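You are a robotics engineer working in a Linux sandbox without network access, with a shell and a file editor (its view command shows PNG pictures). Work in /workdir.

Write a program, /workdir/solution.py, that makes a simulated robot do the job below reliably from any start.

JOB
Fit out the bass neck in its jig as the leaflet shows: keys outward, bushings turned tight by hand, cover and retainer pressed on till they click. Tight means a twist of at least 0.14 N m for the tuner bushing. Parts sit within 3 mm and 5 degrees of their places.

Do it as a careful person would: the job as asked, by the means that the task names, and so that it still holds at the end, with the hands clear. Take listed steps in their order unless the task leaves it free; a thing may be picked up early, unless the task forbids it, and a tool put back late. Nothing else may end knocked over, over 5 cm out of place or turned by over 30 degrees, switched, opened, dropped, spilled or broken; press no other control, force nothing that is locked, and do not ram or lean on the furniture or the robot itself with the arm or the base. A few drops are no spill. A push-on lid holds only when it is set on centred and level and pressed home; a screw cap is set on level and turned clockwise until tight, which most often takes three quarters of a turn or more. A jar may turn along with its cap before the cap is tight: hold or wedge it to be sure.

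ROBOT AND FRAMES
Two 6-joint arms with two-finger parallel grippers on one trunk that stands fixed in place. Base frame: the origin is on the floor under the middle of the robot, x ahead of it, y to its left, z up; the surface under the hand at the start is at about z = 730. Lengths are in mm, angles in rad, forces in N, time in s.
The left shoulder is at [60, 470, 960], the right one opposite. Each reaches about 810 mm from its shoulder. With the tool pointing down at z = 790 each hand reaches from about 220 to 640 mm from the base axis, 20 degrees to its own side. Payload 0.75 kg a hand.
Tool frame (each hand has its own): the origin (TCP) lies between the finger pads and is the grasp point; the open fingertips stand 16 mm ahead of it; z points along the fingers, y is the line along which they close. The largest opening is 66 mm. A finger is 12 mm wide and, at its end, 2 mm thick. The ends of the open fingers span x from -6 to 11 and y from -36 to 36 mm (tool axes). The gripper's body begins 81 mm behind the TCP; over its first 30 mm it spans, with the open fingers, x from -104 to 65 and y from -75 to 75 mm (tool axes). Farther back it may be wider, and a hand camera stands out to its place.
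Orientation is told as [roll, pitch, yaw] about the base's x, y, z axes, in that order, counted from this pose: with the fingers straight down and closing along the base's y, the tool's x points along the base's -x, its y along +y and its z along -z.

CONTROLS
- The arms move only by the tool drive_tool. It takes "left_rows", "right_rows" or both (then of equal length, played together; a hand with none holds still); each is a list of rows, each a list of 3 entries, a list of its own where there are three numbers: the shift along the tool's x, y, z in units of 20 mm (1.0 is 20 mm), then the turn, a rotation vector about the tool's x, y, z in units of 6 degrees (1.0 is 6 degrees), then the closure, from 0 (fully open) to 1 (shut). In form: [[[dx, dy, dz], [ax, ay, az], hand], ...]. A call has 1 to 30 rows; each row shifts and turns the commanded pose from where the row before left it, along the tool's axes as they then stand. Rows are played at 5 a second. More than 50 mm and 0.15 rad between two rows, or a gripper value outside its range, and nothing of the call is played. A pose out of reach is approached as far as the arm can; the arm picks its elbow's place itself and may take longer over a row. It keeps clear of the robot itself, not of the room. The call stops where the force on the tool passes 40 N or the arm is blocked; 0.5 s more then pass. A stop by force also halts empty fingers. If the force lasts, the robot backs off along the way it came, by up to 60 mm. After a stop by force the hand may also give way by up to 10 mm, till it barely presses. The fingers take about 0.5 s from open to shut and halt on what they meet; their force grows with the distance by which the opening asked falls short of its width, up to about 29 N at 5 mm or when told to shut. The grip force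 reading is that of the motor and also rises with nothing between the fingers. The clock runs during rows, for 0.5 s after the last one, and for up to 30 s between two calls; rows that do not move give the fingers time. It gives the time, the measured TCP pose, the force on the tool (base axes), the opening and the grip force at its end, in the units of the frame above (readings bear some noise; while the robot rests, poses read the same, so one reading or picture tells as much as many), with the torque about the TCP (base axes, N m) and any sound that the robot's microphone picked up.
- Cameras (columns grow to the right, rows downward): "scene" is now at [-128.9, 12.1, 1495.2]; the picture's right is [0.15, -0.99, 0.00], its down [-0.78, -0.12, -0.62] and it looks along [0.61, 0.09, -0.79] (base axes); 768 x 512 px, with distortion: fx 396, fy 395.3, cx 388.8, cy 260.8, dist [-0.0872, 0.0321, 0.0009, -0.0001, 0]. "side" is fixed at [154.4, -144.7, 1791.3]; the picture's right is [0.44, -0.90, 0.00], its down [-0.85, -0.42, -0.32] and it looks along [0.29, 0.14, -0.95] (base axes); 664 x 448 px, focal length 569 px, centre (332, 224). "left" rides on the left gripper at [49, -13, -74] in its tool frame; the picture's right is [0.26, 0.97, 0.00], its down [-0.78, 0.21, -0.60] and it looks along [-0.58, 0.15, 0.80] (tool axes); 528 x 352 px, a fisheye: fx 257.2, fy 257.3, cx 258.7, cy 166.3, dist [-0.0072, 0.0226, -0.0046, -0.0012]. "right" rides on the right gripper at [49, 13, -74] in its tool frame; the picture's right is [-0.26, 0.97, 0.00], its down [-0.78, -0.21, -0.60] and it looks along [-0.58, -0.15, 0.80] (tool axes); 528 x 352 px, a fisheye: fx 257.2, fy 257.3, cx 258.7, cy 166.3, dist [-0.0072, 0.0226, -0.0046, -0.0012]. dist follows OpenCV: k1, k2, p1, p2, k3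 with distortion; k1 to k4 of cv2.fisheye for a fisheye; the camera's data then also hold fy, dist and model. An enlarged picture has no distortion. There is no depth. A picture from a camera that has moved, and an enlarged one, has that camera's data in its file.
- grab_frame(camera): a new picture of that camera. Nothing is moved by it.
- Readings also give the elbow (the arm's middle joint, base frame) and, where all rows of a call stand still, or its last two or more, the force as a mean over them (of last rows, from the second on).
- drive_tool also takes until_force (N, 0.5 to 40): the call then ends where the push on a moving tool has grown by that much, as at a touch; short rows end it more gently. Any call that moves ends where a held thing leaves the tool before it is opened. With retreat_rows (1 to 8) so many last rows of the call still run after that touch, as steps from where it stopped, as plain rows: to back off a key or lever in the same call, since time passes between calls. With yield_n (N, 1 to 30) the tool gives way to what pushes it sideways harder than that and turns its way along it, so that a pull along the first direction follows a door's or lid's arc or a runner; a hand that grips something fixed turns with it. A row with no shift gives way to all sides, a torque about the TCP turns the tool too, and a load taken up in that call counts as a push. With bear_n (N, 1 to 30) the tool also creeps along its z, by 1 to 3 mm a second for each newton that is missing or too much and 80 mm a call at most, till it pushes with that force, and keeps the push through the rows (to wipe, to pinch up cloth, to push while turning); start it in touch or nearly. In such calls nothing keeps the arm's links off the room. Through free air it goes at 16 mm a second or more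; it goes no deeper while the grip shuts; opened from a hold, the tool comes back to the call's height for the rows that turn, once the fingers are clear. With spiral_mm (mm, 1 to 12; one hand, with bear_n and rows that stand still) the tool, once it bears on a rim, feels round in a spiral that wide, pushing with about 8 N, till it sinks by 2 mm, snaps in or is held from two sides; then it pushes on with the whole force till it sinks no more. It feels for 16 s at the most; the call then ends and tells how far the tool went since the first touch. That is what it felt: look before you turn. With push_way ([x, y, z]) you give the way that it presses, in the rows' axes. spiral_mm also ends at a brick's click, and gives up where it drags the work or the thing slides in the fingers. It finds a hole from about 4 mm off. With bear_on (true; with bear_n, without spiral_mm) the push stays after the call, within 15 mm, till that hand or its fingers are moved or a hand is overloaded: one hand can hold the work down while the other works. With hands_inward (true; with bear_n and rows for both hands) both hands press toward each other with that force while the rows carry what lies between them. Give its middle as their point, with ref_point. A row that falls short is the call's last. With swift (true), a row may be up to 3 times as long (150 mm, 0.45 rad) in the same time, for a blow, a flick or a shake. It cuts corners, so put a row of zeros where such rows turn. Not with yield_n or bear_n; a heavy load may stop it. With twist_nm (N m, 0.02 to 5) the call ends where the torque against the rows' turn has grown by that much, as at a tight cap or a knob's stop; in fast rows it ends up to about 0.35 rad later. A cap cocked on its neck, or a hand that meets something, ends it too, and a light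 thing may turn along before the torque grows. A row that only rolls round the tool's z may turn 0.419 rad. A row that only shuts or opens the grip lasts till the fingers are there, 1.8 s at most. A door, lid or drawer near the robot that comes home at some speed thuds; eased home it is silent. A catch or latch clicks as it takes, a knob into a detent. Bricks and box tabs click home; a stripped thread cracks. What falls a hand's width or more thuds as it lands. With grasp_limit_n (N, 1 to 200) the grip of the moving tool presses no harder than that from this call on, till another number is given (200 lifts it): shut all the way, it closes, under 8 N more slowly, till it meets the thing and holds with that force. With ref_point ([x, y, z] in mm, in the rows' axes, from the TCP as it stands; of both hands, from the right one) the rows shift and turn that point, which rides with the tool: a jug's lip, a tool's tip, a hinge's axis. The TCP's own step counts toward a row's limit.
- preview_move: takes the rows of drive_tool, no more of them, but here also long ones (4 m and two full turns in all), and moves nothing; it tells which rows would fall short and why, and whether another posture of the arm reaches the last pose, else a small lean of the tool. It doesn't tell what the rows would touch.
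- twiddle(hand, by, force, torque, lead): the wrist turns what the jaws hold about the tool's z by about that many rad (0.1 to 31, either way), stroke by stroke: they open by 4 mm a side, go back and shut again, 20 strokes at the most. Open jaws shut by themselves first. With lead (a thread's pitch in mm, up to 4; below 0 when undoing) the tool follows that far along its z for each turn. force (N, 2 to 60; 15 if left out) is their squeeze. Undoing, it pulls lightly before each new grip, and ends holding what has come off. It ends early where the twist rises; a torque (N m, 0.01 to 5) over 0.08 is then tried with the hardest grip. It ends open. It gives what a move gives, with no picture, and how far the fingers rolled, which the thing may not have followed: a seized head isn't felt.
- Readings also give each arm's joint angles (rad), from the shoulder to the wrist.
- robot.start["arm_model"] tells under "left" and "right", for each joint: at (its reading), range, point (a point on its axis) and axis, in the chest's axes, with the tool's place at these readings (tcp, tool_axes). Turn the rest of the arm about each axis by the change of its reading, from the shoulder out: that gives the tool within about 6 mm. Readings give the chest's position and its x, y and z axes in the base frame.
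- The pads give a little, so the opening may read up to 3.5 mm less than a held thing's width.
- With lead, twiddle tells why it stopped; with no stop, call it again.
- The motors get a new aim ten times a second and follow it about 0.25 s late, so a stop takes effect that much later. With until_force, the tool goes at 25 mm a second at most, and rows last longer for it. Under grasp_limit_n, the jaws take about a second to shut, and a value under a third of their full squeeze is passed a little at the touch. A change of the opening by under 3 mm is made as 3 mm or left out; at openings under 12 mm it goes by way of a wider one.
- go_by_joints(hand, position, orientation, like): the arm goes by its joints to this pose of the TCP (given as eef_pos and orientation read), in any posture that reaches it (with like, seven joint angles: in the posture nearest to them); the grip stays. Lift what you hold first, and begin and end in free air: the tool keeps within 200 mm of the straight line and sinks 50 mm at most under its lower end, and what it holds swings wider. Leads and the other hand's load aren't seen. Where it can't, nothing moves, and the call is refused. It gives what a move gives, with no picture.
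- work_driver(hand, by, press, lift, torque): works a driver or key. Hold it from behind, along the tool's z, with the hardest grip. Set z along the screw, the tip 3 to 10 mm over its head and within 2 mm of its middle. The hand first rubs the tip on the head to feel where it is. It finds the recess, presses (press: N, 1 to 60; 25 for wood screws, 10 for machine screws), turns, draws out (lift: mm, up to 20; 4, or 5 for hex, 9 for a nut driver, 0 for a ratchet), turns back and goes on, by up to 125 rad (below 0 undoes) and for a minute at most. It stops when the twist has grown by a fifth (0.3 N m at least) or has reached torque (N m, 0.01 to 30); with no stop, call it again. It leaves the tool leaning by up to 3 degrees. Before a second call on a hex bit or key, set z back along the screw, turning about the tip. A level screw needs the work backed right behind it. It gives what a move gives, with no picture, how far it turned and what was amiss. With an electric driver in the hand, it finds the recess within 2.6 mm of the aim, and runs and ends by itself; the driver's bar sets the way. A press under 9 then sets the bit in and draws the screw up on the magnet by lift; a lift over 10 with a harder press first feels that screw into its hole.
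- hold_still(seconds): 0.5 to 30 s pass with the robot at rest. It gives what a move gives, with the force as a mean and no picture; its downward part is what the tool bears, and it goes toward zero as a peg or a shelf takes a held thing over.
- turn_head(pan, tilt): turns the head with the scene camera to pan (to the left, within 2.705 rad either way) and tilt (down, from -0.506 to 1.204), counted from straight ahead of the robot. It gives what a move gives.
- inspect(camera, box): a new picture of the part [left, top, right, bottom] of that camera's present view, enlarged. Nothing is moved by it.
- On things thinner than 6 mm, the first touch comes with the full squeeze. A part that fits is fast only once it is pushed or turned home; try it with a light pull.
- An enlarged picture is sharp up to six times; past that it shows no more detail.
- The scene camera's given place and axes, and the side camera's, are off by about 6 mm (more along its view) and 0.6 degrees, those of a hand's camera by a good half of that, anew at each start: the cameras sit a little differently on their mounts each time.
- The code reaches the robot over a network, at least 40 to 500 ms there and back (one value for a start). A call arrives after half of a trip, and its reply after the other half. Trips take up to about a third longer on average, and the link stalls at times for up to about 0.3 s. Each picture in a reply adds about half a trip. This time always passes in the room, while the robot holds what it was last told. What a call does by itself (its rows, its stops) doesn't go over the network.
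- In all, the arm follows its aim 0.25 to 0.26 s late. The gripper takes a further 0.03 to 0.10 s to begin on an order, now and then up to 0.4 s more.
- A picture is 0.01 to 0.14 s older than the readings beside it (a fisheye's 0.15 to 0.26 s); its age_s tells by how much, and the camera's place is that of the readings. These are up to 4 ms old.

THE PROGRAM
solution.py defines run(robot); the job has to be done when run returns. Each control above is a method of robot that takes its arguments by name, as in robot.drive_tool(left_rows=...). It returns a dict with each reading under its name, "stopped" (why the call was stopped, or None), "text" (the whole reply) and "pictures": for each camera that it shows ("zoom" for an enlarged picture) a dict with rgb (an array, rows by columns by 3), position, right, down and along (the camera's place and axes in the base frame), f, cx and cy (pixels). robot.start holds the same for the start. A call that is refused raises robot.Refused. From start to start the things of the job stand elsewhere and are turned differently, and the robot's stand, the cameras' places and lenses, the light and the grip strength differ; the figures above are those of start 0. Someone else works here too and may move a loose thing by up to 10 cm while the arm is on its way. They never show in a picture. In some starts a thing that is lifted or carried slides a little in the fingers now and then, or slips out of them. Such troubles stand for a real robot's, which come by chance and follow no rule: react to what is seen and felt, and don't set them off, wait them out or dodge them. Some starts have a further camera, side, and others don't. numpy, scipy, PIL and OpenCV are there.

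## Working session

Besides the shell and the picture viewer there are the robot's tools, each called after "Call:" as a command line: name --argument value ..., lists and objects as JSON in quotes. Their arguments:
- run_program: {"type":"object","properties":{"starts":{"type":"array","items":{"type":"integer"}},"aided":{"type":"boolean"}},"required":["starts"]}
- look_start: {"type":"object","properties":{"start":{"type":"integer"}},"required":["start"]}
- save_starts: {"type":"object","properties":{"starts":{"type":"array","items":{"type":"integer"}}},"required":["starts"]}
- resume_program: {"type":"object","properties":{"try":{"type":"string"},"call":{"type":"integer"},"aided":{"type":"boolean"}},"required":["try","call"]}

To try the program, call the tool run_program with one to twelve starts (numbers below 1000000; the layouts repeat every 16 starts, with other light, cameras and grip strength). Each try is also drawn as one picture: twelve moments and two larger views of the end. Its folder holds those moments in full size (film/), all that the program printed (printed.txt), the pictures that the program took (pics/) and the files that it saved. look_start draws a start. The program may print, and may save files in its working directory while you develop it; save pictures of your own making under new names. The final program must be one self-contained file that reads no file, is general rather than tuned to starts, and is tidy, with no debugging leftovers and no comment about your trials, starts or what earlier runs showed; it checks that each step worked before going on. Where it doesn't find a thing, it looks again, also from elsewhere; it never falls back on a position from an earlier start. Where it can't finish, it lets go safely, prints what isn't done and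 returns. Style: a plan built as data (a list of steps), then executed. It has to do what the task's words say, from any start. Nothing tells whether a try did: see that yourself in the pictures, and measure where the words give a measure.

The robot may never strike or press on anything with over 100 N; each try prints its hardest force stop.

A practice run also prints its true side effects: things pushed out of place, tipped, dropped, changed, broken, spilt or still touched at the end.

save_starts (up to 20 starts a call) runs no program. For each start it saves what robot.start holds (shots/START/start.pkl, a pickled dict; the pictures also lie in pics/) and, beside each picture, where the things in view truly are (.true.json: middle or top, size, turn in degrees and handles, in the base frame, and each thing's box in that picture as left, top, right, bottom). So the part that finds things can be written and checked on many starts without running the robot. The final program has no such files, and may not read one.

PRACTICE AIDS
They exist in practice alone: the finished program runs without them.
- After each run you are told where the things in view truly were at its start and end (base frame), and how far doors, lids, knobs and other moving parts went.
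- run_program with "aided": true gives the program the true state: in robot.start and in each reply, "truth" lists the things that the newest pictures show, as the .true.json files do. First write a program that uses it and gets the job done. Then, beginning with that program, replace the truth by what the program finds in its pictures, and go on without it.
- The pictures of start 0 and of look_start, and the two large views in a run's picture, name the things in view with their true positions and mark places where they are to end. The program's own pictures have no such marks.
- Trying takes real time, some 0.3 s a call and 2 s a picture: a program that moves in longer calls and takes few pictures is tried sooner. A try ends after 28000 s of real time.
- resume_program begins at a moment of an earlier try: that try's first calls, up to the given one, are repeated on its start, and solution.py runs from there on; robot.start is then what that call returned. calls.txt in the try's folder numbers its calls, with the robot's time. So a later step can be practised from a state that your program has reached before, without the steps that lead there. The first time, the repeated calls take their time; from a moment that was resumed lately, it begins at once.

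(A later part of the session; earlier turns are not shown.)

```bash
cd /workdir; cat src/k_hands.py src/l_spanner.py
```

```text
# ------------------------------------------------------------------- handling

ON_THE_FLAT = spread(5, 0.1, 0.2, 10)
NECK_WEIGHT = 7.0


def pushing(force):
    return np.array([0, 0, -force, 0, 0, 0.0])


class Hands(Scout):
    """Picking up, setting down and seating."""

    def pick(self, part, job):
        """Take a part by a grip and lift it; False if it lies otherwise than planned for."""
        arm, expected, width, touch = job.arm, part.T, job.pinch.width, KINDS[part.kind].touch
        _, opening, aside = self.leeway(part.T @ job.grip, width, part)
        arm.closure = 1 - opening / OPENING
        self.grips_tried.append(part.T @ job.grip)
        over = apply(part.T, part.shape.corners)[:, 2].max() - apply(part.T @ job.grip, tip_corners(0))[:, 2].min() + 3
        self.travel(arm, backed(part.T @ job.grip, max(over + 4, 24)))
        bias = np.zeros(3)
        for attempt in range(4):
            if not self.look(arm, apply(part.T, job.pinch.point), part, ON_THE_FLAT):
                raise Trouble(f"a {part.kind} is not where it was seen", part)
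            moved = gap(expected, part.T)
            if length(moved[:3]) > 6 or length(moved[3:]) > 10 * DEG:
                self.grips_tried.pop()
                return False
            arm.settle(backed(shifted(part.T @ job.grip, aside), 10 if opening > width + 18 else max(over, 8)), 1.0, 3)
            if attempt == 0:
                self.look(arm, apply(part.T, job.pinch.point), part, ON_THE_FLAT)
            tool = shifted(part.T @ job.grip, aside)
            lands = self.clearance(apply(shifted(tool, -1.5 * Z), tip_corners(width + 2)), part, 1.0).min() < 0
            arm.follow(arm.line(shifted(tool, -Z - bias), 5), pushing(4 * lands))
            if lands and arm.force[2] < 4:
                arm.follow([arm.joints(shifted(tool, -2 * Z - bias))] * 2, pushing(6))
            miss = gap(tool, arm.tool)[:3]
            closing = miss @ tool[:3, 1]
            highest = 1.4 + abs(tool[2, 0]) if lands else 1.0 if arm.force[2] > 5 else 1.5 + 0.3 * attempt
            if (abs(closing) < 2.3 + 0.4 * attempt and length((miss - closing * tool[:3, 1])[:2]) < 2.2 + 0.2 * attempt
                    and -3.2 < miss[2] < highest):
                break
            if miss[2] < 3.5:
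                bias = np.clip(bias + 0.7 * miss, (-3, -3, -1), (3, 3, 0.5 if lands else 1.5))
            arm.move(backed(arm.tool, 14), 7)
        else:
            raise Trouble(f"the fingers do not get round the {part.kind}")
        for force in (touch, touch + 5):
            arm.grip(0, min(force, 200))
            if arm.width < width + 0.8:
                break
        if abs(arm.width + 1.0 - width) > 2.5:
            raise Trouble(f"the fingers did not close on the {part.kind}", part)
        inside = inv(arm.tool) @ part.T
        inside[1, 3] -= apply(inside, job.pinch.point)[1]
        part.put(inside, about(apply(inside, job.pinch.point), inside, (1, 0.3, 0.7, 0.8, 4, 3)), arm)
        arm.held, arm.job, arm.taken_at = part, job, arm.tool
        arm.load = -pushing(NECK_WEIGHT * (part.kind == "neck"))
        arm.move(shifted(arm.tool, 22 * Z), 6)
        self.check_hold(arm)
        if touch < 200 and job.pinch.cost < POOR:
            arm.grip(0)
        return True

    def check_hold(self, arm, target=None, watcher=None, size=220):
        """See how the part sits in the fingers now."""
        part, inside = arm.held, self.belief[arm.held]
        pivot = apply(inside, arm.job.pinch.point)
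        self.belief.fade(part, 1.0, about(pivot, inside, (0.15, 0.03, 0.1, 0.05, 0.5, 0.3)))
        slide = about(pivot, inside, (2.5, 0.3, 2, 1, 10, 6) if part.kind != "neck" else (3, 0.3, 2, 1.5, 3, 1))
        if arm.width < arm.job.pinch.width - 4:
            raise Trouble(f"the {part.kind} has slipped from the fingers", part)
        if not self.look(watcher or arm, apply(arm.tool, pivot) if target is None else target, part, slide, size):
            raise Trouble(f"the {part.kind} is not in the fingers as it should be", part)

    def see(self, arm, part, slide=None):
        """Make out a part that has been let go: from where the hand is, or else from other sides."""
        if not self.look(arm, part.centre, part, slide):
            for swing, tilt in ((0, -10), (70, 10), (-70, 10)):
                if self.measure(self.visit(part.centre, 60, swing, tilt), part, FAINTEST[part.kind], slide).found:
                    return
            raise Trouble(f"the {part.kind} is not seen where it was put", part)

    def holding_at(self, arm, T, rise=0.0):
        """The tool's pose that has the held part at T, or so much above it."""
        return shifted(T, rise * Z) @ inv(self.belief[arm.held])

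    def release(self, arm, T, cov):
        """Open the fingers and lift them off the part, which is then expected at T."""
        part = arm.held
        arm.load = np.zeros(6)
        arm.grip(arm.width + 9)
        part.put(T, cov)
        arm.held = None
        arm.move(shifted(arm.tool, 28 * Z), 9)

    def free_rise(self, arm, T):
        """How near to T the fingertips let the held part come down."""
        return next((h for h in np.arange(0, 6, 0.5)
                     if self.room(self.holding_at(arm, T, h), arm.width, arm.held, cap=1.0) > 0), 6.0)

    def set_down(self, arm, T):
        """Stand the held part on a level place or a peg, and see how it comes to rest."""
        part = arm.held
        if any(np.allclose(T[:3, 3], peg[:3, 3], atol=0.1) for peg in WASHER_PEGS):
            self.seat(arm, T, PEG_TOP - PEG_Z, (2.2, 0.8), 2.5)
        else:
            self.travel(arm, self.holding_at(arm, T, 14))
            self.check_hold(arm)
            foot = apply(part.T, part.shape.corners)[:, 2].min() - apply(T, part.shape.corners)[:, 2].min()
            T = shifted(T, (part.T[2, 3] - T[2, 3] - foot) * Z)
            arm.move(self.holding_at(arm, T, self.free_rise(arm, T) - 0.7), 4)
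        self.release(arm, shifted(T, (part.T[:3, 3] - T[:3, 3]) * (1, 1, 0)), spread(1.2, 0.1, 0.2, 3))
        if T[2, 2] < 0.995 or not self.look(arm, part.centre, part, ON_THE_FLAT):
            self.refind(part)

    def bring(self, kind, goals):
        """Get a part into a hand that can take it to one of the goals, regrasping on the way."""
        for _ in range(10):
            part = self.find(kind)
            job = Planner(self, part).plan(goals)
            least = -0.3 if job is None else 0.3 if job.poor else 1.0 if kind == "cover" else None
            if least and kind in LOOSE and self.shove(part, least):
                continue
            if job is None:
                raise Trouble(f"no way is seen to carry the {kind}", part)
            if self.pick(part, job):
                if job.final:
                    return job.arm, part, job.goal
                self.set_down(job.arm, job.goal)
        raise Trouble(f"the {kind} could not be brought to its place")

    def let_go(self, arm):
        """Put back what a hand still holds, open it and lift it clear."""
        part, arm.trim = arm.held, np.zeros(6)
        if part and arm.width > arm.job.pinch.width - 4:
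            with contextlib.suppress(Trouble):
                self.travel(arm, shifted(arm.taken_at, 20 * Z), 25)
                arm.move(shifted(arm.taken_at, 0.5 * Z), 4)
        if part:
            part.put(part.T, spread(3, 1, 3, 3))
        arm.held, arm.load = None, np.zeros(6)
        arm.grip(max(arm.width, min(arm.width + 12, 40 + 26 * (part is self.neck))))
        arm.follow(arm.paced([arm.q, arm.raised(arm.tool, 40)], 10))

    def fingertip(self, point, part, stroke=0.0):
        """An arm and a pose with the tip of its shut fingers at a point, from which they can make a stroke."""
        def poses_for(arm):
            grid = np.array(list(itertools.product(range(-90, 91, 30), range(0, 46, 5))))
            poses = [tool_at(point, arm.heading(point) + a * DEG, b * DEG) @ at(-TIP[0] - 4.6 * (b > 0), 0, -TIP[2]) for a, b in grid]
            costs = ((grid / (90, 15)) ** 2).sum(1) + arm.strain(np.array([shifted(T, stroke) for T in poses]))
            return np.array(poses), costs

        return self.easiest(self.arms.values(), poses_for,
                            lambda T: min(self.room(shifted(T, share * stroke + Z), 0, part) for share in (0, 0.5, 1)) > 1.2)

    def shove(self, part, least):
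        """Push a part that is hemmed in a little way into the open, lengthwise if it can be;
        False if there is no way that gains it at least so much room."""
        corners, foot, radius = apply(part.T, part.shape.corners), foot_of(part.shape, part.T), part.shape.radius
        probes = np.vstack([ring(circle(radius + more), 5.0) for more in (5, 15)]) + foot

        def gain(way):
            free = min(self.clearance(corners + far * way + 2.5 * Z, part, 1.0).min() for far in (4, 10, 16, 22, 28)) > 0
            borne = self.clearance(ring(circle(radius), -4.0) + foot + 28 * way, part, 1.0).max() < 0
            more = np.mean(self.clearance(probes + 26 * way, part, 4.0) - self.clearance(probes, part, 4.0))
            return more if free and borne else -np.inf

        for way in sorted(across(TURNS), key=lambda way: -(gain(way) + 0.1) * np.ptp(corners @ way))[:6]:
            for height in np.arange(foot[2] + 2, corners[:, 2].max() - 2.5) if gain(way) > least else ():
                upper = corners[corners[:, 2] > height + 1]
                start = np.r_[upper.mean(0)[:2], height] - (radius + 9) * way
                stroke = (((upper - start) @ way).min() + 28) * way
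                if self.clearance(np.vstack([ring(circle(7), 0.0) + start + share * stroke for share in (0, 0.5, 1)]), part, 2.0).min() > 0.7:
                    try:
                        arm, T = self.fingertip(start, part, stroke)
                    except Trouble:
                        break
                    arm.closure = 1.0
                    self.travel(arm, shifted(T, 15 * Z))
                    self.bearings(arm, start)
                    arm.settle(T, 0.8, 3)
                    arm.move(shifted(T, stroke), 3)
                    arm.move(shifted(T, stroke - 5 * way + 30 * Z), 8)
                    self.refind(part)
                    return True
        return False

    def press(self, part, clicks):
        """Press on a part's top with shut fingers, harder and harder, till there have been so many clicks."""
        top = apply(part.T, part.shape.corners[:, 2].max() * Z)
        arm, T = self.fingertip(top, part)
        arm.closure = 1.0
        self.travel(arm, shifted(T, 20 * Z))
        self.bearings(arm, top)
        arm.settle(shifted(T, 5 * Z), 0.8, 4)
        arm.move(T, 3)
        for force in (6, 11, 16, 20, 24, 27, 30, 32):
            arm.follow([arm.joints(shifted(T, -Z))] * 2, pushing(force))
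            if self.clicks >= clicks or length(arm.force) > 32:
                break
        arm.follow([arm.joints(T)] * 2)
        arm.move(shifted(T, 25 * Z), 8)
        return arm

    def seat(self, arm, goal, rim, sinks, force=4.0):
        """Put the held part into its hole. It meets the rim so high above the goal and is in once it has sunk
        by the first of the sinks, or after a thorough search by the second."""
        part, mouth = arm.held, goal[:3, 3] + rim * Z
        self.travel(arm, self.holding_at(arm, goal, rim + 12))
        for attempt in range(4):
            self.check_hold(arm, mouth)
            arm.settle(self.holding_at(arm, goal, rim + 3.5), 0.8, 3, self.belief[part][:3, 3])
            self.check_hold(arm, mouth)
            arm.move(self.holding_at(arm, goal, rim - 1), 3)
            bias = np.zeros(3)
            for rounds in range(7):
                if mouth[2] - part.T[2, 3] > sinks[rounds > 2]:
                    return
                if part.T[2, 3] - mouth[2] > 6:
                    self.mishap = goal[:3, 3]
                    raise Trouble(f"something is in the way of the {part.kind}")
                search = (arm.stir, arm.wiggle)[rounds % 2]
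                search(shifted(self.holding_at(arm, goal, rim - sinks[0] - 0.3), -bias), 1.6 + 0.25 * rounds, pushing(force))
                bias[:2] = np.clip(bias + 0.6 * (part.T[:3, 3] - mouth), -2, 2)[:2]
            arm.move(shifted(arm.tool, 12 * Z), 4)
        raise Trouble(f"the {part.kind} does not go in")
# ------------------------------------------------------------------- bushings

HEX_WIDTH, SIXTH = 18.9, np.pi / 3
HEX_TIPS, CLEAR_WIDTH = FACE_Z + WASHER_Z + 1.9, 34.0
# Readings of the twist, which hold about 0.05 N m of the wrist's own friction.
SNUG, FIRM, TIGHT = 0.13, 0.19, 0.245


class Spanner:
    """A hand that works on the bushing on one post, swinging about the post's axis between two headings."""

    def __init__(self, cell, arm, goal):
        self.cell, self.arm, self.post = cell, arm, goal[:2, 3]
        self.snug, self.flats = False, OPENING
        yaws, options = np.arange(-180, 360, 10) * DEG, []
        for self.tilt in np.array([0, *range(10, 46, 5)]) * DEG:
            tools = np.array([self.tool(yaw) for yaw in yaws])
            costs = arm.strain(tools) + (self.tilt / (40 * DEG)) ** 2
            for k in np.flatnonzero(np.isfinite(costs[:36])):
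                if cell.room(shifted(tools[k], 25 * Z), CLEAR_WIDTH, cap=4.0) < 3:
                    costs[k::36] = np.inf
            for steps, extra in ((18, 0), (12, 0.15), (6, 0.7)) if self.tilt == 0 else ((12, 0.45), (6, 0.7)):
                means = np.lib.stride_tricks.sliding_window_view(costs, steps + 1).mean(1)
                options.append((means.min() + extra, self.tilt, *yaws[means.argmin() + np.array([0, steps])]))
        cost, self.tilt, self.end, self.start = min(options)
        if cost == np.inf:
            raise Trouble("a post is out of reach")

    def tool(self, yaw, height=HEX_TIPS, behind=None):
        """The fingers' lowest corners are at this height, and so far behind the post.
        Upright, the hand turns by its wrist alone."""
        if behind is None:
            behind = 5.2 * (1 - (self.tilt / (42 * DEG)) ** 2) if self.tilt else 8.9
        return tool_at(np.r_[self.post, height] - behind * rz(yaw) @ X, yaw, self.tilt) @ at(-8.9, 0, -TIP[2])

    def come_over(self, T, width):
        self.arm.closure = 1 - width / OPENING
        self.cell.travel(self.arm, shifted(T, 28 * Z))

    def jiggle(self, yaw):
        """Push the washer under a loose bushing to and fro, so that the bushing's tube can drop through it."""
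        arm = self.arm
        arm.phase += 2.4
        middle = (self.start + self.end) / 2 + 0.4 * (self.start - self.end) * np.sin(arm.phase)
        T = self.tool(middle + wrap(yaw - middle, SIXTH), FACE_Z, 2.7 if self.tilt else 5.2)
        self.come_over(T, CLEAR_WIDTH)
        arm.settle(shifted(T, 5 * Z), 1.0, 3)
        arm.follow(arm.line(shifted(T, -0.5 * Z), 3), pushing(2))
        arm.grip(24.5)
        ahead = np.cross(T[:3, 1], Z)
        stops = [4.5 * (-1) ** k * T[:3, 1] + np.sin(arm.phase + k) * ahead for k in range(7)] + [np.zeros(3)]
        arm.follow([arm.joints(shifted(T, stop)) for stop in np.repeat(stops, 3, 0)], pushing(2))
        arm.grip(CLEAR_WIDTH)
        arm.move(shifted(T, 32 * Z), 9)

    def twist(self):
        """The torque that the wrist feels against a clockwise turn."""
        return -self.arm.moment @ tool_reading(self.arm.reply, self.arm.hand)[:3, 2]

    def get_round(self, T, slack):
        """See to it that the open fingers stand at T beside the bushing, at most so much lower."""
        for _ in range(12):
            miss = gap(T, self.arm.tool)
            if length(miss[:2]) < 2.5 and -slack < miss[2] < 1.8:
                return
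            self.arm.settle(T, 0.0, 1)
        raise Trouble("the fingers do not get round a bushing")

    def heading(self):
        """Where the hand is in its swing."""
        return self.end + wrap(yaw_of(self.arm.tool @ pose(DOWN)) - self.end - 1.5) + 1.5

    def swing(self, yaw, **options):
        """Grip the bushing where the hand stands and turn it to a heading, bearing down to keep the tuner in its pocket."""
        arm, T, angle = self.arm, self.arm.tool, yaw - self.heading()
        T = at(*-self.post, 0) @ shifted(T, T[:3, 1] * (T[:2, 1] @ (self.post - T[:2, 3])))
        turns = np.linspace(0, angle, int(abs(angle) / 0.14) + 2)[1:]
        return arm.follow([arm.joints(at(*self.post, 0, turn) @ T) for turn in turns], pushing(3.5), 0, **options)

    def tight(self, twists):
        """Whether the twist has stayed high, or is firm enough for the hexagon to prise the fingers apart."""
        prised = self.arm.width > self.flats + 0.55
        return len(twists) > 2 and np.mean(twists[-3:]) > TIGHT or len(twists) > 1 and prised and np.mean(twists[-2:]) > FIRM

    def stroke(self, yaw):
        """Turn from a heading toward the end of the swing, in small steps while the bushing resists.
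        Gives the heading reached and whether the bushing is tight."""
        arm, trim, twists = self.arm, self.arm.trim.copy(), []
        while yaw > self.end + DEG:
            if self.snug:
                yaw = max(yaw - 4 * DEG, self.end)
                self.swing(yaw)
                twists.append(self.twist())
                self.snug = len(twists) < 7 or max(twists[-4:]) > SNUG
            else:
                self.snug, twists = self.swing(self.end, twist_nm=SNUG), []
                yaw = min(self.heading(), yaw) if self.snug else self.end
            arm.trim = trim.copy()
            if arm.width < HEX_WIDTH - 4:
                break
            self.flats = min(self.flats, arm.width)
            if self.tight(twists):
                return yaw, True
        return yaw, False

    def tighten(self, yaw, height):
        """Run the bushing down from this height, stroke by stroke, till it is tight."""
        arm, turns = self.arm, 0.0
        yaw = self.start - (self.start - yaw) % SIXTH
        self.come_over(self.tool(yaw), CLEAR_WIDTH)
        for _ in range(60):
            rise = 0.6 * np.clip(height - turns - 1.3, 0, 3)
            self.get_round(self.tool(yaw, HEX_TIPS + rise), 1.2 + rise)
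            reached, tight = self.stroke(yaw)
            if tight:
                arm.grip(CLEAR_WIDTH)
                return arm.move(shifted(arm.tool, 30 * Z), 9)
            turns += (yaw - reached) / (2 * np.pi) * (abs(arm.width + 1 - HEX_WIDTH) < 1.2)
            if turns > 7:
                break
            rise, trim = 0.6 * np.clip(height - turns - 1.3, 0, 3), arm.trim.copy()
            back = [arm.joints(self.tool(heading, HEX_TIPS + rise))
                    for heading in np.linspace(reached, self.start, int((self.start - reached) / 0.14) + 2)[1:]]
            arm.follow(back, width=CLEAR_WIDTH)
            arm.trim, yaw = trim + 0.4 * np.clip(back[-1] - arm.q, -0.008, 0.008), self.start
        raise Trouble("a bushing does not get tight")
```

```bash
cd /workdir; cat src/m_job.py src/n_run.py; cat dev/harness.py dev/e19.py dev/mk; for d in runs/059* runs/058* runs/057*; do echo $d $(ls $d | wc -l); done
```

```text
# -------------------------------------------------------------------- the job

POCKETS = [at(JIG_X + x, y, POCKET_Z, 0 if x > 0 else np.pi) for x, y in HOLES]
NECK_HOME, HEADSTOCK = at(JIG_X, 0, NECK_Z), np.array([0, -255.0, 0])
ASSEMBLY = joined([(SHAPES["neck"], NECK_HOME)] + [(SHAPES["tuner"], T) for T in POCKETS])
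SIDINGS = [(x, y, 0) for y in range(-365, -466, -20) for x in range(10, 231, 22)] + [(228, -120, 0), (228, -70, 0)]
# How far a fitted part may be seen to stand and to lean from its goal (mm, degrees).
SLACK = {"tuner": (1.5, 3.5), "washer": (2.8, 15), "nut": (2.0, 4.5), "cover": (2.5, 8), "retainer": (2.5, 10)}


def sits(part, goal, ease=1.0):
    (shift, tilt), miss = ease * np.array(SLACK[part.kind]), gap(goal, part.T)[:3]
    return (length(miss * (1, 1, 1 if miss[2] > 0 else 0.3)) < shift and angle_between(goal[:3, 2], part.T[:3, 2]) < tilt * DEG
            and abs(wrap(yaw_of(part.T) - yaw_of(goal), 2 * np.pi / KINDS[part.kind].folds)) < 8 * DEG)


def covered(points):
    """Whether any of these points lies under or close beside the neck and its tuners once they are in the jig."""
    return min(ASSEMBLY.clearance(ring(points[:, :2], z), 20.0).min() for z in (21.0, 35.0)) < 8


class Fitter(Hands):
    """The steps of the leaflet. Each raises Trouble unless it is seen to have worked."""

    def __init__(self, robot):
        super().__init__(robot)
        self.threaded, self.clicks_due = None, {}

    def recover(self, lost):
        """Let go with both hands, and look anew for a part that is lost or was held."""
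        for arm in self.arms.values():
            lost = arm.held or lost
            if not arm.parked:
                with contextlib.suppress(Trouble, self.robot.Refused):
                    self.let_go(arm)
        self.allow_drift(1.2)
        if lost:
            self.threaded = None
            with contextlib.suppress(Trouble, self.robot.Refused):
                self.refind(lost)

    def accept(self, arm, part, goal, ease=1.0):
        """Count a part as fitted only if it is seen at its goal."""
        part.fitted = False
        self.see(arm, part, spread(3, 3, 8, 8))
        if not sits(part, goal, ease):
            raise Trouble(f"the {part.kind} does not sit right")
        part.fitted = True

    def in_place(self, kind, goals):
        """Whether the next part of a kind sits at one of these goals already; it then counts as fitted."""
        part = self.find(kind)
        part.fitted = any(sits(part, goal) for goal in goals)
        return part.fitted

    def vacant(self, kind, goals):
        taken = [part.T[:2, 3] for part in self.parts(kind, True)]
        return [T for T in goals if all(length(T[:2, 3] - place) > 20 for place in taken)]

    def clear_jig(self):
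        """Move aside the parts that the keys or the neck would cover."""
        for _ in range(8):
            part = next((thing for thing in self.things if thing.kind in LOOSE and thing.kind != "tuner" and not thing.fitted
                         and covered(apply(thing.T, thing.shape.corners))), None)
            if part is None:
                return
            if not part.sure:
                self.examine(part.kind, part.centre * (1, 1, 0))
                continue
            spots = [T for T in self.roomy(SIDINGS, part) if not covered(ring(circle(30, *T[:2, 3]), 0))]
            arm, _, goal = self.bring(part.kind, [T @ rest for T in spots[:4] for rest in KINDS[part.kind].rests([Z])[:12]])
            self.set_down(arm, goal)
        raise Trouble("the jig is not clear")

    def fit_tuner(self):
        goals = self.vacant("tuner", POCKETS)
        if self.in_place("tuner", goals):
            return
        arm, part, goal = self.bring("tuner", goals)
        self.seat(arm, goal, PLATE_Z - POCKET_Z, (2.3, 2.0))
        arm.follow(arm.line(self.holding_at(arm, goal), 2), pushing(3))
        self.release(arm, goal, spread(0.5, 1.5, 3, 1.5))
        self.accept(arm, part, goal)

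    def recheck(self, *kinds):
        """Look again at the fitted parts of these kinds; one that has left its place counts as loose again."""
        for part in [part for kind in kinds for part in self.parts(kind, True)]:
            self.accept(self.face(part.centre, 80), part, part.T, 1.4)

    def neck_is_home(self, arms=None):
        """Whether the neck is seen to lie in the jig at both of its ends."""
        def worst():
            return max(length(apply(self.neck.T, end) - apply(NECK_HOME, end)) / most
                       for end, most in ((HEADSTOCK, 1.6), (290 * Y, 3.0)))

        if worst() < 3:
            for swing in (-70, 70, 0):
                self.visit(apply(NECK_HOME, HEADSTOCK + HEAD_Z * Z), 70, swing, 0, arms=arms, size=300)
        return worst() < 1

    def fit_neck(self):
        self.find("neck")
        if not self.neck_is_home():
            if self.neck.T[0, 3] < JIG_X - 60:
                self.recheck("tuner")
            if not self.neck_is_home([self.lay_neck()]):
                raise Trouble("the neck does not sit right")
        self.neck.fitted = True

    def lay_neck(self):
        """One hand holds the neck where it balances; the other, which is returned, watches the holes meet the posts."""
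        arm, neck, goal = self.bring("neck", [NECK_HOME])
        head, rim = apply(goal, HEADSTOCK), POCKET_Z + POST_TOP - NECK_Z
        watcher, T = self.vantage(head + 50 * Z, 70, 0, -15, [other for other in self.arms.values() if other is not arm], 45)
        watcher.closure, watcher.parked = 0.0, False
        self.cross(watcher, T)
        self.bearings(watcher, head, 300, neck)

        def watch():
            self.check_hold(arm, apply(neck.T, HEADSTOCK + HEAD_Z * Z), watcher, 300)
            return apply(neck.T, HEADSTOCK) - head

        arm.move(self.holding_at(arm, pose(goal[:3, :3], neck.T[:3, 3] * (1, 1, 0)), NECK_Z + rim + 19), 8)
        self.check_hold(arm, size=340)
        arm.follow(arm.paced([arm.q, *arm.line(self.holding_at(arm, goal, rim + 19), 30)], 12))
        watch()
        for attempt in range(6):
            arm.settle(self.holding_at(arm, goal, rim + 11), 1.2, 3, apply(self.belief[neck], HEADSTOCK))
            if length(watch()[:2]) < 2.0:
                arm.move(self.holding_at(arm, goal, rim - 12), 5)
                height = watch()[2]
                if height < rim - 2.5:
                    break
                arm.move(shifted(arm.tool, 22 * Z), 6)
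        else:
            raise Trouble("the neck does not go over the posts")
        for attempt in range(8):
            if height > 5 and attempt < 3:
                arm.follow(arm.line(self.holding_at(arm, goal, 1), 4), pushing(2 * attempt))
            else:
                arm.stir(self.holding_at(arm, goal), 1.2 + 0.3 * attempt, pushing(4))
            height = watch()[2]
            if height < 1.2:
                break
        self.release(arm, goal, about(head, goal, (0.7, 0.7, 2, 0.3, 0.5, 0.1)))
        self.bearings(arm, neck.centre, 340)
        return watcher

    def posts(self, kind, height, turns):
        """The poses at this height on the posts that have no part of this kind yet."""
        return self.vacant(kind, [at(*tuner.T[:2, 3], height, turn) for tuner in self.parts("tuner", True) for turn in turns])

    def slide_on(self, arm, goal, height):
        """Put the held part over its post and down to so high above the goal, as far as the fingers allow."""
        part = arm.held
        self.seat(arm, goal, POCKET_Z + POST_TOP - goal[2, 3], (3.0, 2.7), 2.5)
        height = max(height, self.free_rise(arm, goal))
        for attempt in range(5):
            arm.move(self.holding_at(arm, goal, max(height, part.T[2, 3] - goal[2, 3] - 12) - 0.7), 3)
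            above = part.T[2, 3] - goal[2, 3]
            if above < height + 2 + 0.5 * attempt:
                return
            if arm.force[2] > 3:
                arm.stir(self.holding_at(arm, goal, above - 2), 1.5, pushing(1))
        raise Trouble(f"the {part.kind} sticks on its post")

    def fit_washer(self):
        goals = self.posts("washer", FACE_Z, [0])
        if self.in_place("washer", goals):
            return
        arm, part, goal = self.bring("washer", goals)
        self.slide_on(arm, goal, 0.0)
        self.release(arm, goal, spread(1.0, 0.5, 1, 1))
        self.accept(arm, part, goal)

    def height_of(self, arm, part, goal):
        """How far a bushing is seen to stand above its goal."""
        part.put(pose(rz(yaw_of(part.T)), goal[:3, 3] + 5 * Z), spread(0.4, 4, 1, 15))
        self.see(arm, part)
        return part.T[2, 3] - goal[2, 3]

    def fit_bushing(self):
        """Put a bushing on a post, unless one is loose there already, and turn it tight."""
        if self.threaded is None:
            arm, part, goal = self.bring("bushing", self.posts("bushing", FACE_Z + WASHER_Z - TUBE_Z, TURNS[:4]))
            self.slide_on(arm, goal, TUBE_Z + 0.5)
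            self.release(arm, shifted(goal, 7.5 * Z), spread(0.4, 3, 1, 10))
            self.threaded = arm, part, goal
        arm, part, goal = self.threaded
        spanner = Spanner(self, arm, goal)
        for attempt in itertools.count():
            height = self.height_of(arm, part, goal)
            if height < 6.5:
                break
            if attempt == 8:
                raise Trouble("a bushing does not pass its washer")
            spanner.jiggle(yaw_of(part.T))
        spanner.tighten(yaw_of(part.T), height)
        if self.height_of(arm, part, goal) > 1.8:
            raise Trouble("a bushing is not down on its washer")
        part.fitted, self.threaded = True, None

    def insert(self, kind, goals, rim, sinks):
        """Put a part into its hole in the neck, whose rim it meets so high above its goal."""
        arm, part, goal = self.bring(kind, goals)
        for _ in range(3):
            self.seat(arm, goal, rim, sinks)
            arm.follow(arm.line(self.holding_at(arm, goal, self.free_rise(arm, goal)), 2), pushing(3))
            self.check_hold(arm, goal[:3, 3] + rim * Z)
            if length(gap(goal, part.T)[:2]) < 2.2 and angle_between(goal[:3, 2], part.T[:3, 2]) < 12 * DEG:
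                break
        self.release(arm, goal, spread(0.4, 1.5, 2, 1))
        return arm, part, goal

    def fit_nut(self):
        goals = [self.neck.T @ at(0, NUT_Y, SLOT_Z, turn) for turn in (0, np.pi)]
        if not self.in_place("nut", goals):
            self.accept(*self.insert("nut", goals, BOARD_Z - SLOT_Z, (3.5, 1.5)))

    def click_in(self, kind, home, rim, sinks):
        clicks, goal = self.clicks_due.setdefault(kind, self.clicks + 1), self.neck.T @ home
        if self.clicks >= clicks and self.in_place(kind, [goal]):
            return
        arm, part, goal = self.insert(kind, [goal], rim, sinks)
        self.see(arm, part, spread(3, 3, 8, 8))
        if length(gap(goal, part.T)[:3] * (1, 1, 0.4)) > 2:
            raise Trouble(f"the {kind} is not in its hole")
        arm = self.press(part, clicks)
        if self.clicks < clicks:
            raise Trouble(f"the {kind} does not click")
        part.put(goal, spread(0.4, 1, 1, 1))
        self.accept(arm, part, goal)

    def fit_cover(self):
        self.click_in("cover", at(0, COVER_Y, HEAD_Z - TAB_Z), TAB_Z, (3.0, 0.5))

    def fit_retainer(self):
        self.click_in("retainer", at(*RETAINER_XY, HEAD_Z - PIN_Z), PIN_Z, (3.0, 1.5))

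    def check_all(self):
        self.recheck("nut", "cover", "retainer")
# ------------------------------------------------------------------- the plan

# A step with a kind is done as long as so many parts of that kind are fitted; any other, once it has worked.
Step = collections.namedtuple("Step", "name action kind count", defaults=(None, 1))
FIVE = range(1, 6)
PLAN = [
    Step("find the jig, the neck and the parts", Fitter.survey),
    Step("clear the jig", Fitter.clear_jig),
    *(Step(f"set tuner {k} in its pocket, key outward", Fitter.fit_tuner, "tuner", k) for k in FIVE),
    Step("lay the neck over the posts", Fitter.fit_neck, "neck"),
    *(Step(f"put washer {k} on its post", Fitter.fit_washer, "washer", k) for k in FIVE),
    *(Step(f"turn bushing {k} tight", Fitter.fit_bushing, "bushing", k) for k in FIVE),
    Step("set the nut in its slot", Fitter.fit_nut, "nut"),
    Step("press the cover on", Fitter.fit_cover, "cover"),
    Step("press the retainer on", Fitter.fit_retainer, "retainer"),
    Step("see that the small parts still sit", Fitter.check_all),
]
ATTEMPTS = 10


def attempt(fitter, step):
    """Whether a step works; if not, both hands let go."""
    fitter.allow_drift(0.3)
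    try:
        step.action(fitter)
    except (Trouble, fitter.robot.Refused) as trouble:
        print(f"Could not {step.name}: {trouble}.")
        fitter.recover(getattr(trouble, "lost", None))
        return False
    return True


def run(robot):
    fitter, worked, tries = Fitter(robot), set(), collections.Counter()
    while True:
        undone = [step for step in PLAN if (len(fitter.parts(step.kind, True)) < step.count if step.kind else step not in worked)]
        if not undone or tries[undone[0]] == ATTEMPTS:
            break
        tries[undone[0]] += 1
        if attempt(fitter, undone[0]):
            worked.add(undone[0])
    with contextlib.suppress(Trouble, robot.Refused):
        fitter.park_both()
    print("Not done: " + "; ".join(step.name for step in undone) + "." if undone else "The neck is fitted out.")
# ------------------------------------------------------------ dev harness
import pickle, os, sys, time, types
np.set_printoptions(precision=2,suppress=True,linewidth=200)
class Proxy:
    def __init__(s,robot): s.robot=robot; s.start=robot.start; s.Refused=robot.Refused; s.calls=0; s.truth=robot.start.get('truth'); s.t=robot.start['t']
    def __getattr__(s,name):
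        f=getattr(s.robot,name)
        def call(**k):
            r=f(**k); s.calls+=1; s.last=r; s.truth=r.get('truth') or s.truth; s.t=r.get('t',s.t)
            if name in('inspect','grab_frame'): p=next(iter(r['pictures'].values())); s.picture={**p,'rgb':cv2.imencode('.png',np.asarray(p['rgb']))[1]}
            for line in r['text'].split('\n'):
                if any(w in line.lower() for w in ('sound','click','thud','crack','heard')): print('   [%d] %s'%(s.calls,line[:200]))
            return r
        return call
class _P(pickle.Pickler):
    def persistent_id(s,o):
        if isinstance(o,Proxy): return ('robot',)
        if isinstance(o,Shape):
            for k,v in SHAPES.items():
                if v is o: return ('shape',k)
        if isinstance(o,(type,types.FunctionType)) and globals().get(o.__name__) is o and o.__module__==Shape.__module__: return ('g',o.__name__)
class _U(pickle.Unpickler):
    def persistent_load(s,p): return s.robot if p[0]=='robot' else SHAPES[p[1]] if p[0]=='shape' else globals()[p[1]]
def checkpoint(cell,name,**extra):
    rb=cell.robot
    with open(f'state_{name}.pkl','wb') as f: _P(f).dump((cell,extra,rb.calls,rb.start,rb.truth))
    print(f'-- checkpoint {name} call {rb.calls} t {rb.t}')
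def restore(robot,path):
    with open(path,'rb') as f:
        u=_U(f); u.robot=robot; cell,extra,robot.calls,robot.start,robot.truth=u.load()
    for a in cell.arms.values():
        if a.trim.ndim==2: a.trim=np.zeros(6); a.synced=True
        a.balks=getattr(a,'balks',[]); a.phase=getattr(a,'phase',0.); a.clicks=getattr(a,'clicks',0); a.oriented=getattr(a,'oriented',True)
    if not hasattr(cell,'leads'):
        cell.leads=[]; cell.kit_place=None; cell.neck=cell.things[[t.kind for t in cell.things].index('neck')]
        for t in cell.things: t.sure=True
    cell.mishap=getattr(cell,'mishap',None); cell.grips_tried=getattr(cell,'grips_tried',[]); cell.threaded=getattr(cell,'threaded',None); cell.clicks_due=getattr(cell,'clicks_due',{}); cell.white=getattr(cell,'white',np.full(3,205.,np.float32))
    return cell,extra
def drive(robot,steps=None,state=None,attempts=5,skip=False):
    import traceback
    rb=Proxy(robot); f=restore(rb,'/workdir/runs/'+state)[0] if state else Fitter(rb); done=[]; worked={0,1} if state else set(); tries=collections.Counter()
    try:
        while True:
            todo=[k for k in (steps or range(len(PLAN))) if (len(f.parts(PLAN[k].kind,True))<PLAN[k].count if PLAN[k].kind else k not in worked)]
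            if not todo: break
            k=todo[0]
            if tries[k]==attempts:
                print(f'!! gave up at step {k} call {rb.calls}')
                if not skip or k<8: break
                steps=[j for j in steps if j!=k]; continue
            tries[k]+=1
            print(f'#### step {k} {PLAN[k][0]} call {rb.calls} t {rb.t}')
            if attempt(f,PLAN[k]): worked.add(k); checkpoint(f,str(k)); done.append(f'{k}:{rb.calls}')
        f.park_both()
    except Exception: print('!! '+traceback.format_exc()[-700:])
    print('== done',*done[-3:],'t',rb.t,'cpu %.0f'%time.process_time()); return f
_recover=Fitter.recover
def _rec(s,lost):
    print(f'!!   at call {s.robot.calls}'); _recover(s,lost); checkpoint(s,f'r{s.robot.calls}')
Fitter.recover=_rec
def dots(view,items,txt=None):
    im=view.rgb[...,::-1].copy()
    for shape,T,others in items:
        t=Trace(view,shape,T,others,most=1200)
        if not len(t.uv): continue
        for u,q in zip(t.uv,t.support()):
            cv2.circle(im,(int(u[0]*16),int(u[1]*16)),10,(255,255,0) if q>.4 else (0,0,255),-1,cv2.LINE_AA,4)
    if txt: cv2.putText(im,txt,(5,15),0,.5,(0,255,255))
    return im
def shot(cell,view,txt=''):
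    items=[(t.shape,t.T,[(o.shape,o.T) for o in cell.things if o is not t]) for t in cell.things]
    cv2.imwrite(f'ov_{cell.robot.calls:04d}.jpg',dots(view,items,f'{cell.robot.calls} {txt}'),[1,88])
def six(g): return '['+' '.join('%.2f'%v for v in g[:3])+' | '+' '.join('%.1f'%(v/DEG) for v in g[3:])+']'
def truth_list(rb,n):
    out=[]
    for t in (rb.truth['things'] if isinstance(rb.truth,dict) else rb.truth):
        c=np.array(t['centre'])-(n[0],n[1],740); z=t['foot_top_z'][0]-740; y=t['yaw']*DEG; k=t['name'].split()[-1]
        if k=='tuner': y+=np.pi/2; c=c-rz(y)@(21.3,-6.8,0)
        if k in('nut','neck'): y+=np.pi/2
        out.append((k,at(c[0],c[1],z,y),t))
    return out
def truth_setup(cell):
    rb=cell.robot; things=rb.truth['things'] if isinstance(rb.truth,dict) else rb.truth
    cell.n=n=[t['centre'] for t in things if 'neck' in t['name']][0][:2]
    for a in cell.arms.values(): a.stand(inv(at(n[0],n[1],740)))
    for k,T,t in truth_list(rb,n):
        if t['tilt']<3: cell.things.append(Thing(k,cell.belief,T,spread(1,.1,.1,.3 if k=='neck' else 3)))
def traced(cls,name,show):
    f=getattr(cls,name)
    def g(s,*a,**k):
        pre=show(s,None,True,*a,**k); r=f(s,*a,**k); show(s,(r,pre),False,*a,**k); return r
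    setattr(cls,name,g)
_line=[]
def _measure(s,r,before,view,thing,*a,**k):
    if before: return thing.T.copy()
    f,T0=r
    if f.span>120 or thing.kind not in('kit','neck'): _line.append(f'{thing.kind}:{f.score:.2f}/{f.span:.0f}'+('' if f.found else '!')+(' d'+six(gap(T0,thing.T)) if thing.kind!='kit' and length(gap(T0,thing.T)*[1,1,1,30,30,30])>.8 else ''))
    s._view=view
    if k.get('shape'): s._in=1; _look(s,None,False,view.arm); _line.clear()
def _look(s,r,before,arm,*a,**k):
    if before: _line.clear(); s._in=getattr(s,'_in',0)+1; return
    s._in-=1
    if not s._in:
        print(f'  [{s.robot.calls}] look {arm.hand[0]}',*_line); shot(s,s._view); v=s._view; del s._view
        pickle.dump(dict(T=v.T,blind=np.packbits(v.blind),pic=s.robot.picture,things=[(t.kind,t.T,t.sure,t.fitted) for t in s.things]),open(f'view_{s.robot.calls:04d}.pkl','wb'))
def _examine(s,r,before,kind,foot):
    if before: return time.process_time(),s.robot.calls,list(s.things)
    new=[t for t in s.things if t not in r[1][2]]
    print(f'[{s.robot.calls}] examine {kind}',foot.round(),'->',[(t.kind,t.T[:3,3].round(1),'up',t.T[2,:3].round(2),round(yaw_of(t.T)/DEG)) for t in new],_line[-1:],f'calls {s.robot.calls-r[1][1]} cpu {time.process_time()-r[1][0]:.1f}')
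    if hasattr(s,'_view'): shot(s,s._view,'examined'); del s._view
def _survey(s,r,before):
    if before: return time.process_time()
    print(f'[{s.robot.calls}] t={s.robot.t} survey cpu {time.process_time()-r[1]:.0f} neck',six(gap(np.eye(4),s.neck.T)))
    for k in LOOSE: print('    ',k,*[f'{l.worth:.0f}{"*" if l.thing else ""}@({l.foot[0]:.0f},{l.foot[1]:.0f},{l.foot[2]:.0f})' +(f't{np.degrees(np.arccos(np.clip(l.T[2,2],-1,1))):.0f}' if l.T[2,2]<.99 else '') for l in s.leads if l.kind==k])
def _settle(s,r,before,T,*a,**k):
    if before: return s.robot.calls
    print(f'  [{s.robot.calls}] settle {s.robot.calls-r[1]}x',gap(T,s.tool)[:3])
def _move(s,r,before,T,*a,**k):
    if not before: print(f'  [{s.robot.calls}] move',gap(T,s.tool)[:3],'F',s.force)
_jl=[]
def _follow(s,r,before,path,wrench=0.,*a,**k):
    if before: return s.q.copy(),s.trim.copy()
    if not _jl: _jl.append(open('joints.pkl','wb'))
    pickle.dump(dict(call=s.robot.calls,t=s.robot.t,hand=s.hand,q0=r[1][0],trim=r[1][1],path=np.array(path),wrench=wrench,load=s.load.copy(),q=s.q.copy(),aim=joints_for(s.hand,s.aim)[0],F=s.force,M=s.moment,w=s.width,held=s.held and s.held.kind,by=sys._getframe(2).f_code.co_name,stop=r[0]),_jl[0]); _jl[0].flush()
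    if not before and (np.any(wrench) or a or 'width' in k or sys._getframe(2).f_code.co_name=='pick'): print(f'  [{s.robot.calls}] push',gap(s.place_of(path[-1]),s.tool)[:3],'F',s.force,'w',s.width,'Mz %.2f'%(-s.moment@tool_reading(s.reply,s.hand)[:3,2]),'STOP' if r[0] else '')
def _grip(s,r,before,w,*a,**k):
    if not before: print(f'  [{s.robot.calls}] grip {w:.0f} ->',s.width,s.reply[s.hand+'_finger_force'])
def _plan(s,r,before,*a,**k):
    if before: return time.process_time()
    if r[0] is None: print('plan: none'); return
    c=r[0]; U=s.part.T@c.grip; V=c.goal@c.grip; tl=lambda U:round(angle_between(U[:3,2],-Z)/DEG*np.sign(-U[2,0]))
    print(f'[{s.cell.robot.calls}] t={s.cell.robot.t} plan {s.part.kind} {c.arm.hand} final={c.final} from',s.part.T[:3,3].round(),'to',c.goal[:3,3].round(),f'tilt {tl(U)} {tl(V)} st {[round(float(joints_for(c.arm.hand,inv(c.arm.base)@W)[1])) for W in (U,V)]} w={c.pinch.width} d={c.pinch.depth} poor={c.poor} cpu {time.process_time()-r[1]:.1f}')
def _span(s,r,before,*a):
    if not before: s.cell._spanner=s; print(f'  spanner {s.arm.hand} tilt {s.tilt/DEG:.0f} from {s.start/DEG:.0f} to {s.end/DEG:.0f} stretch',[round(float(joints_for(s.arm.hand,inv(s.arm.base)@s.tool(y))[1])) for y in (s.start,(s.start+s.end)/2,s.end)])
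def _shove(s,r,before,part,least):
    if not before and r[0]: print(f'[{s.robot.calls}] shove',r[0])
for _c,_n,_f in ((Hands,'shove',_shove),(Spanner,'__init__',_span),(Cell,'measure',_measure),(Cell,'look',_look),(Cell,'bearings',_look),(Scout,'examine',_examine),(Scout,'survey',_survey),(Arm,'settle',_settle),(Arm,'move',_move),(Arm,'follow',_follow),(Arm,'grip',_grip),(Planner,'plan',_plan)): traced(_c,_n,_f)
PLAN[0]=PLAN[0]._replace(action=Fitter.survey)
import builtins
_log=[]
def print(*a,**k):
    if not _log: _log.append(open('log.txt','w',buffering=1))
    builtins.print(*a,**k,file=_log[0])
    if str(a[0]).startswith(('==','!!','Could not','Not done','The neck')): builtins.print(*a,**k)
def run(robot): drive(robot,attempts=6)
#!/bin/bash
# mk EXPERIMENT.py : solution.py = sources + harness + experiment
cd /workdir; { for f in src/[a-y]_*.py dev/harness.py "$@"; do cat $f; echo; echo; done; } > solution.py; python -c "import ast;ast.parse(open('/workdir/solution.py').read())"
runs/059_start417 0
runs/059_start418 0
runs/059_start419 0
runs/059_start422 0
runs/059_start423 0
runs/059_start424 0
runs/059_start425 0
runs/059_start426 0
runs/059_start427 0
runs/059_start428 0
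runs/059_start429 0
runs/059_start431 0
runs/058_start0 5
runs/058_start1 5
runs/058_start2 5
runs/058_start3 5
runs/057_start212 191
runs/057_start334 201
runs/057_start401 207
runs/057_start407 203
runs/057_start413 191
```

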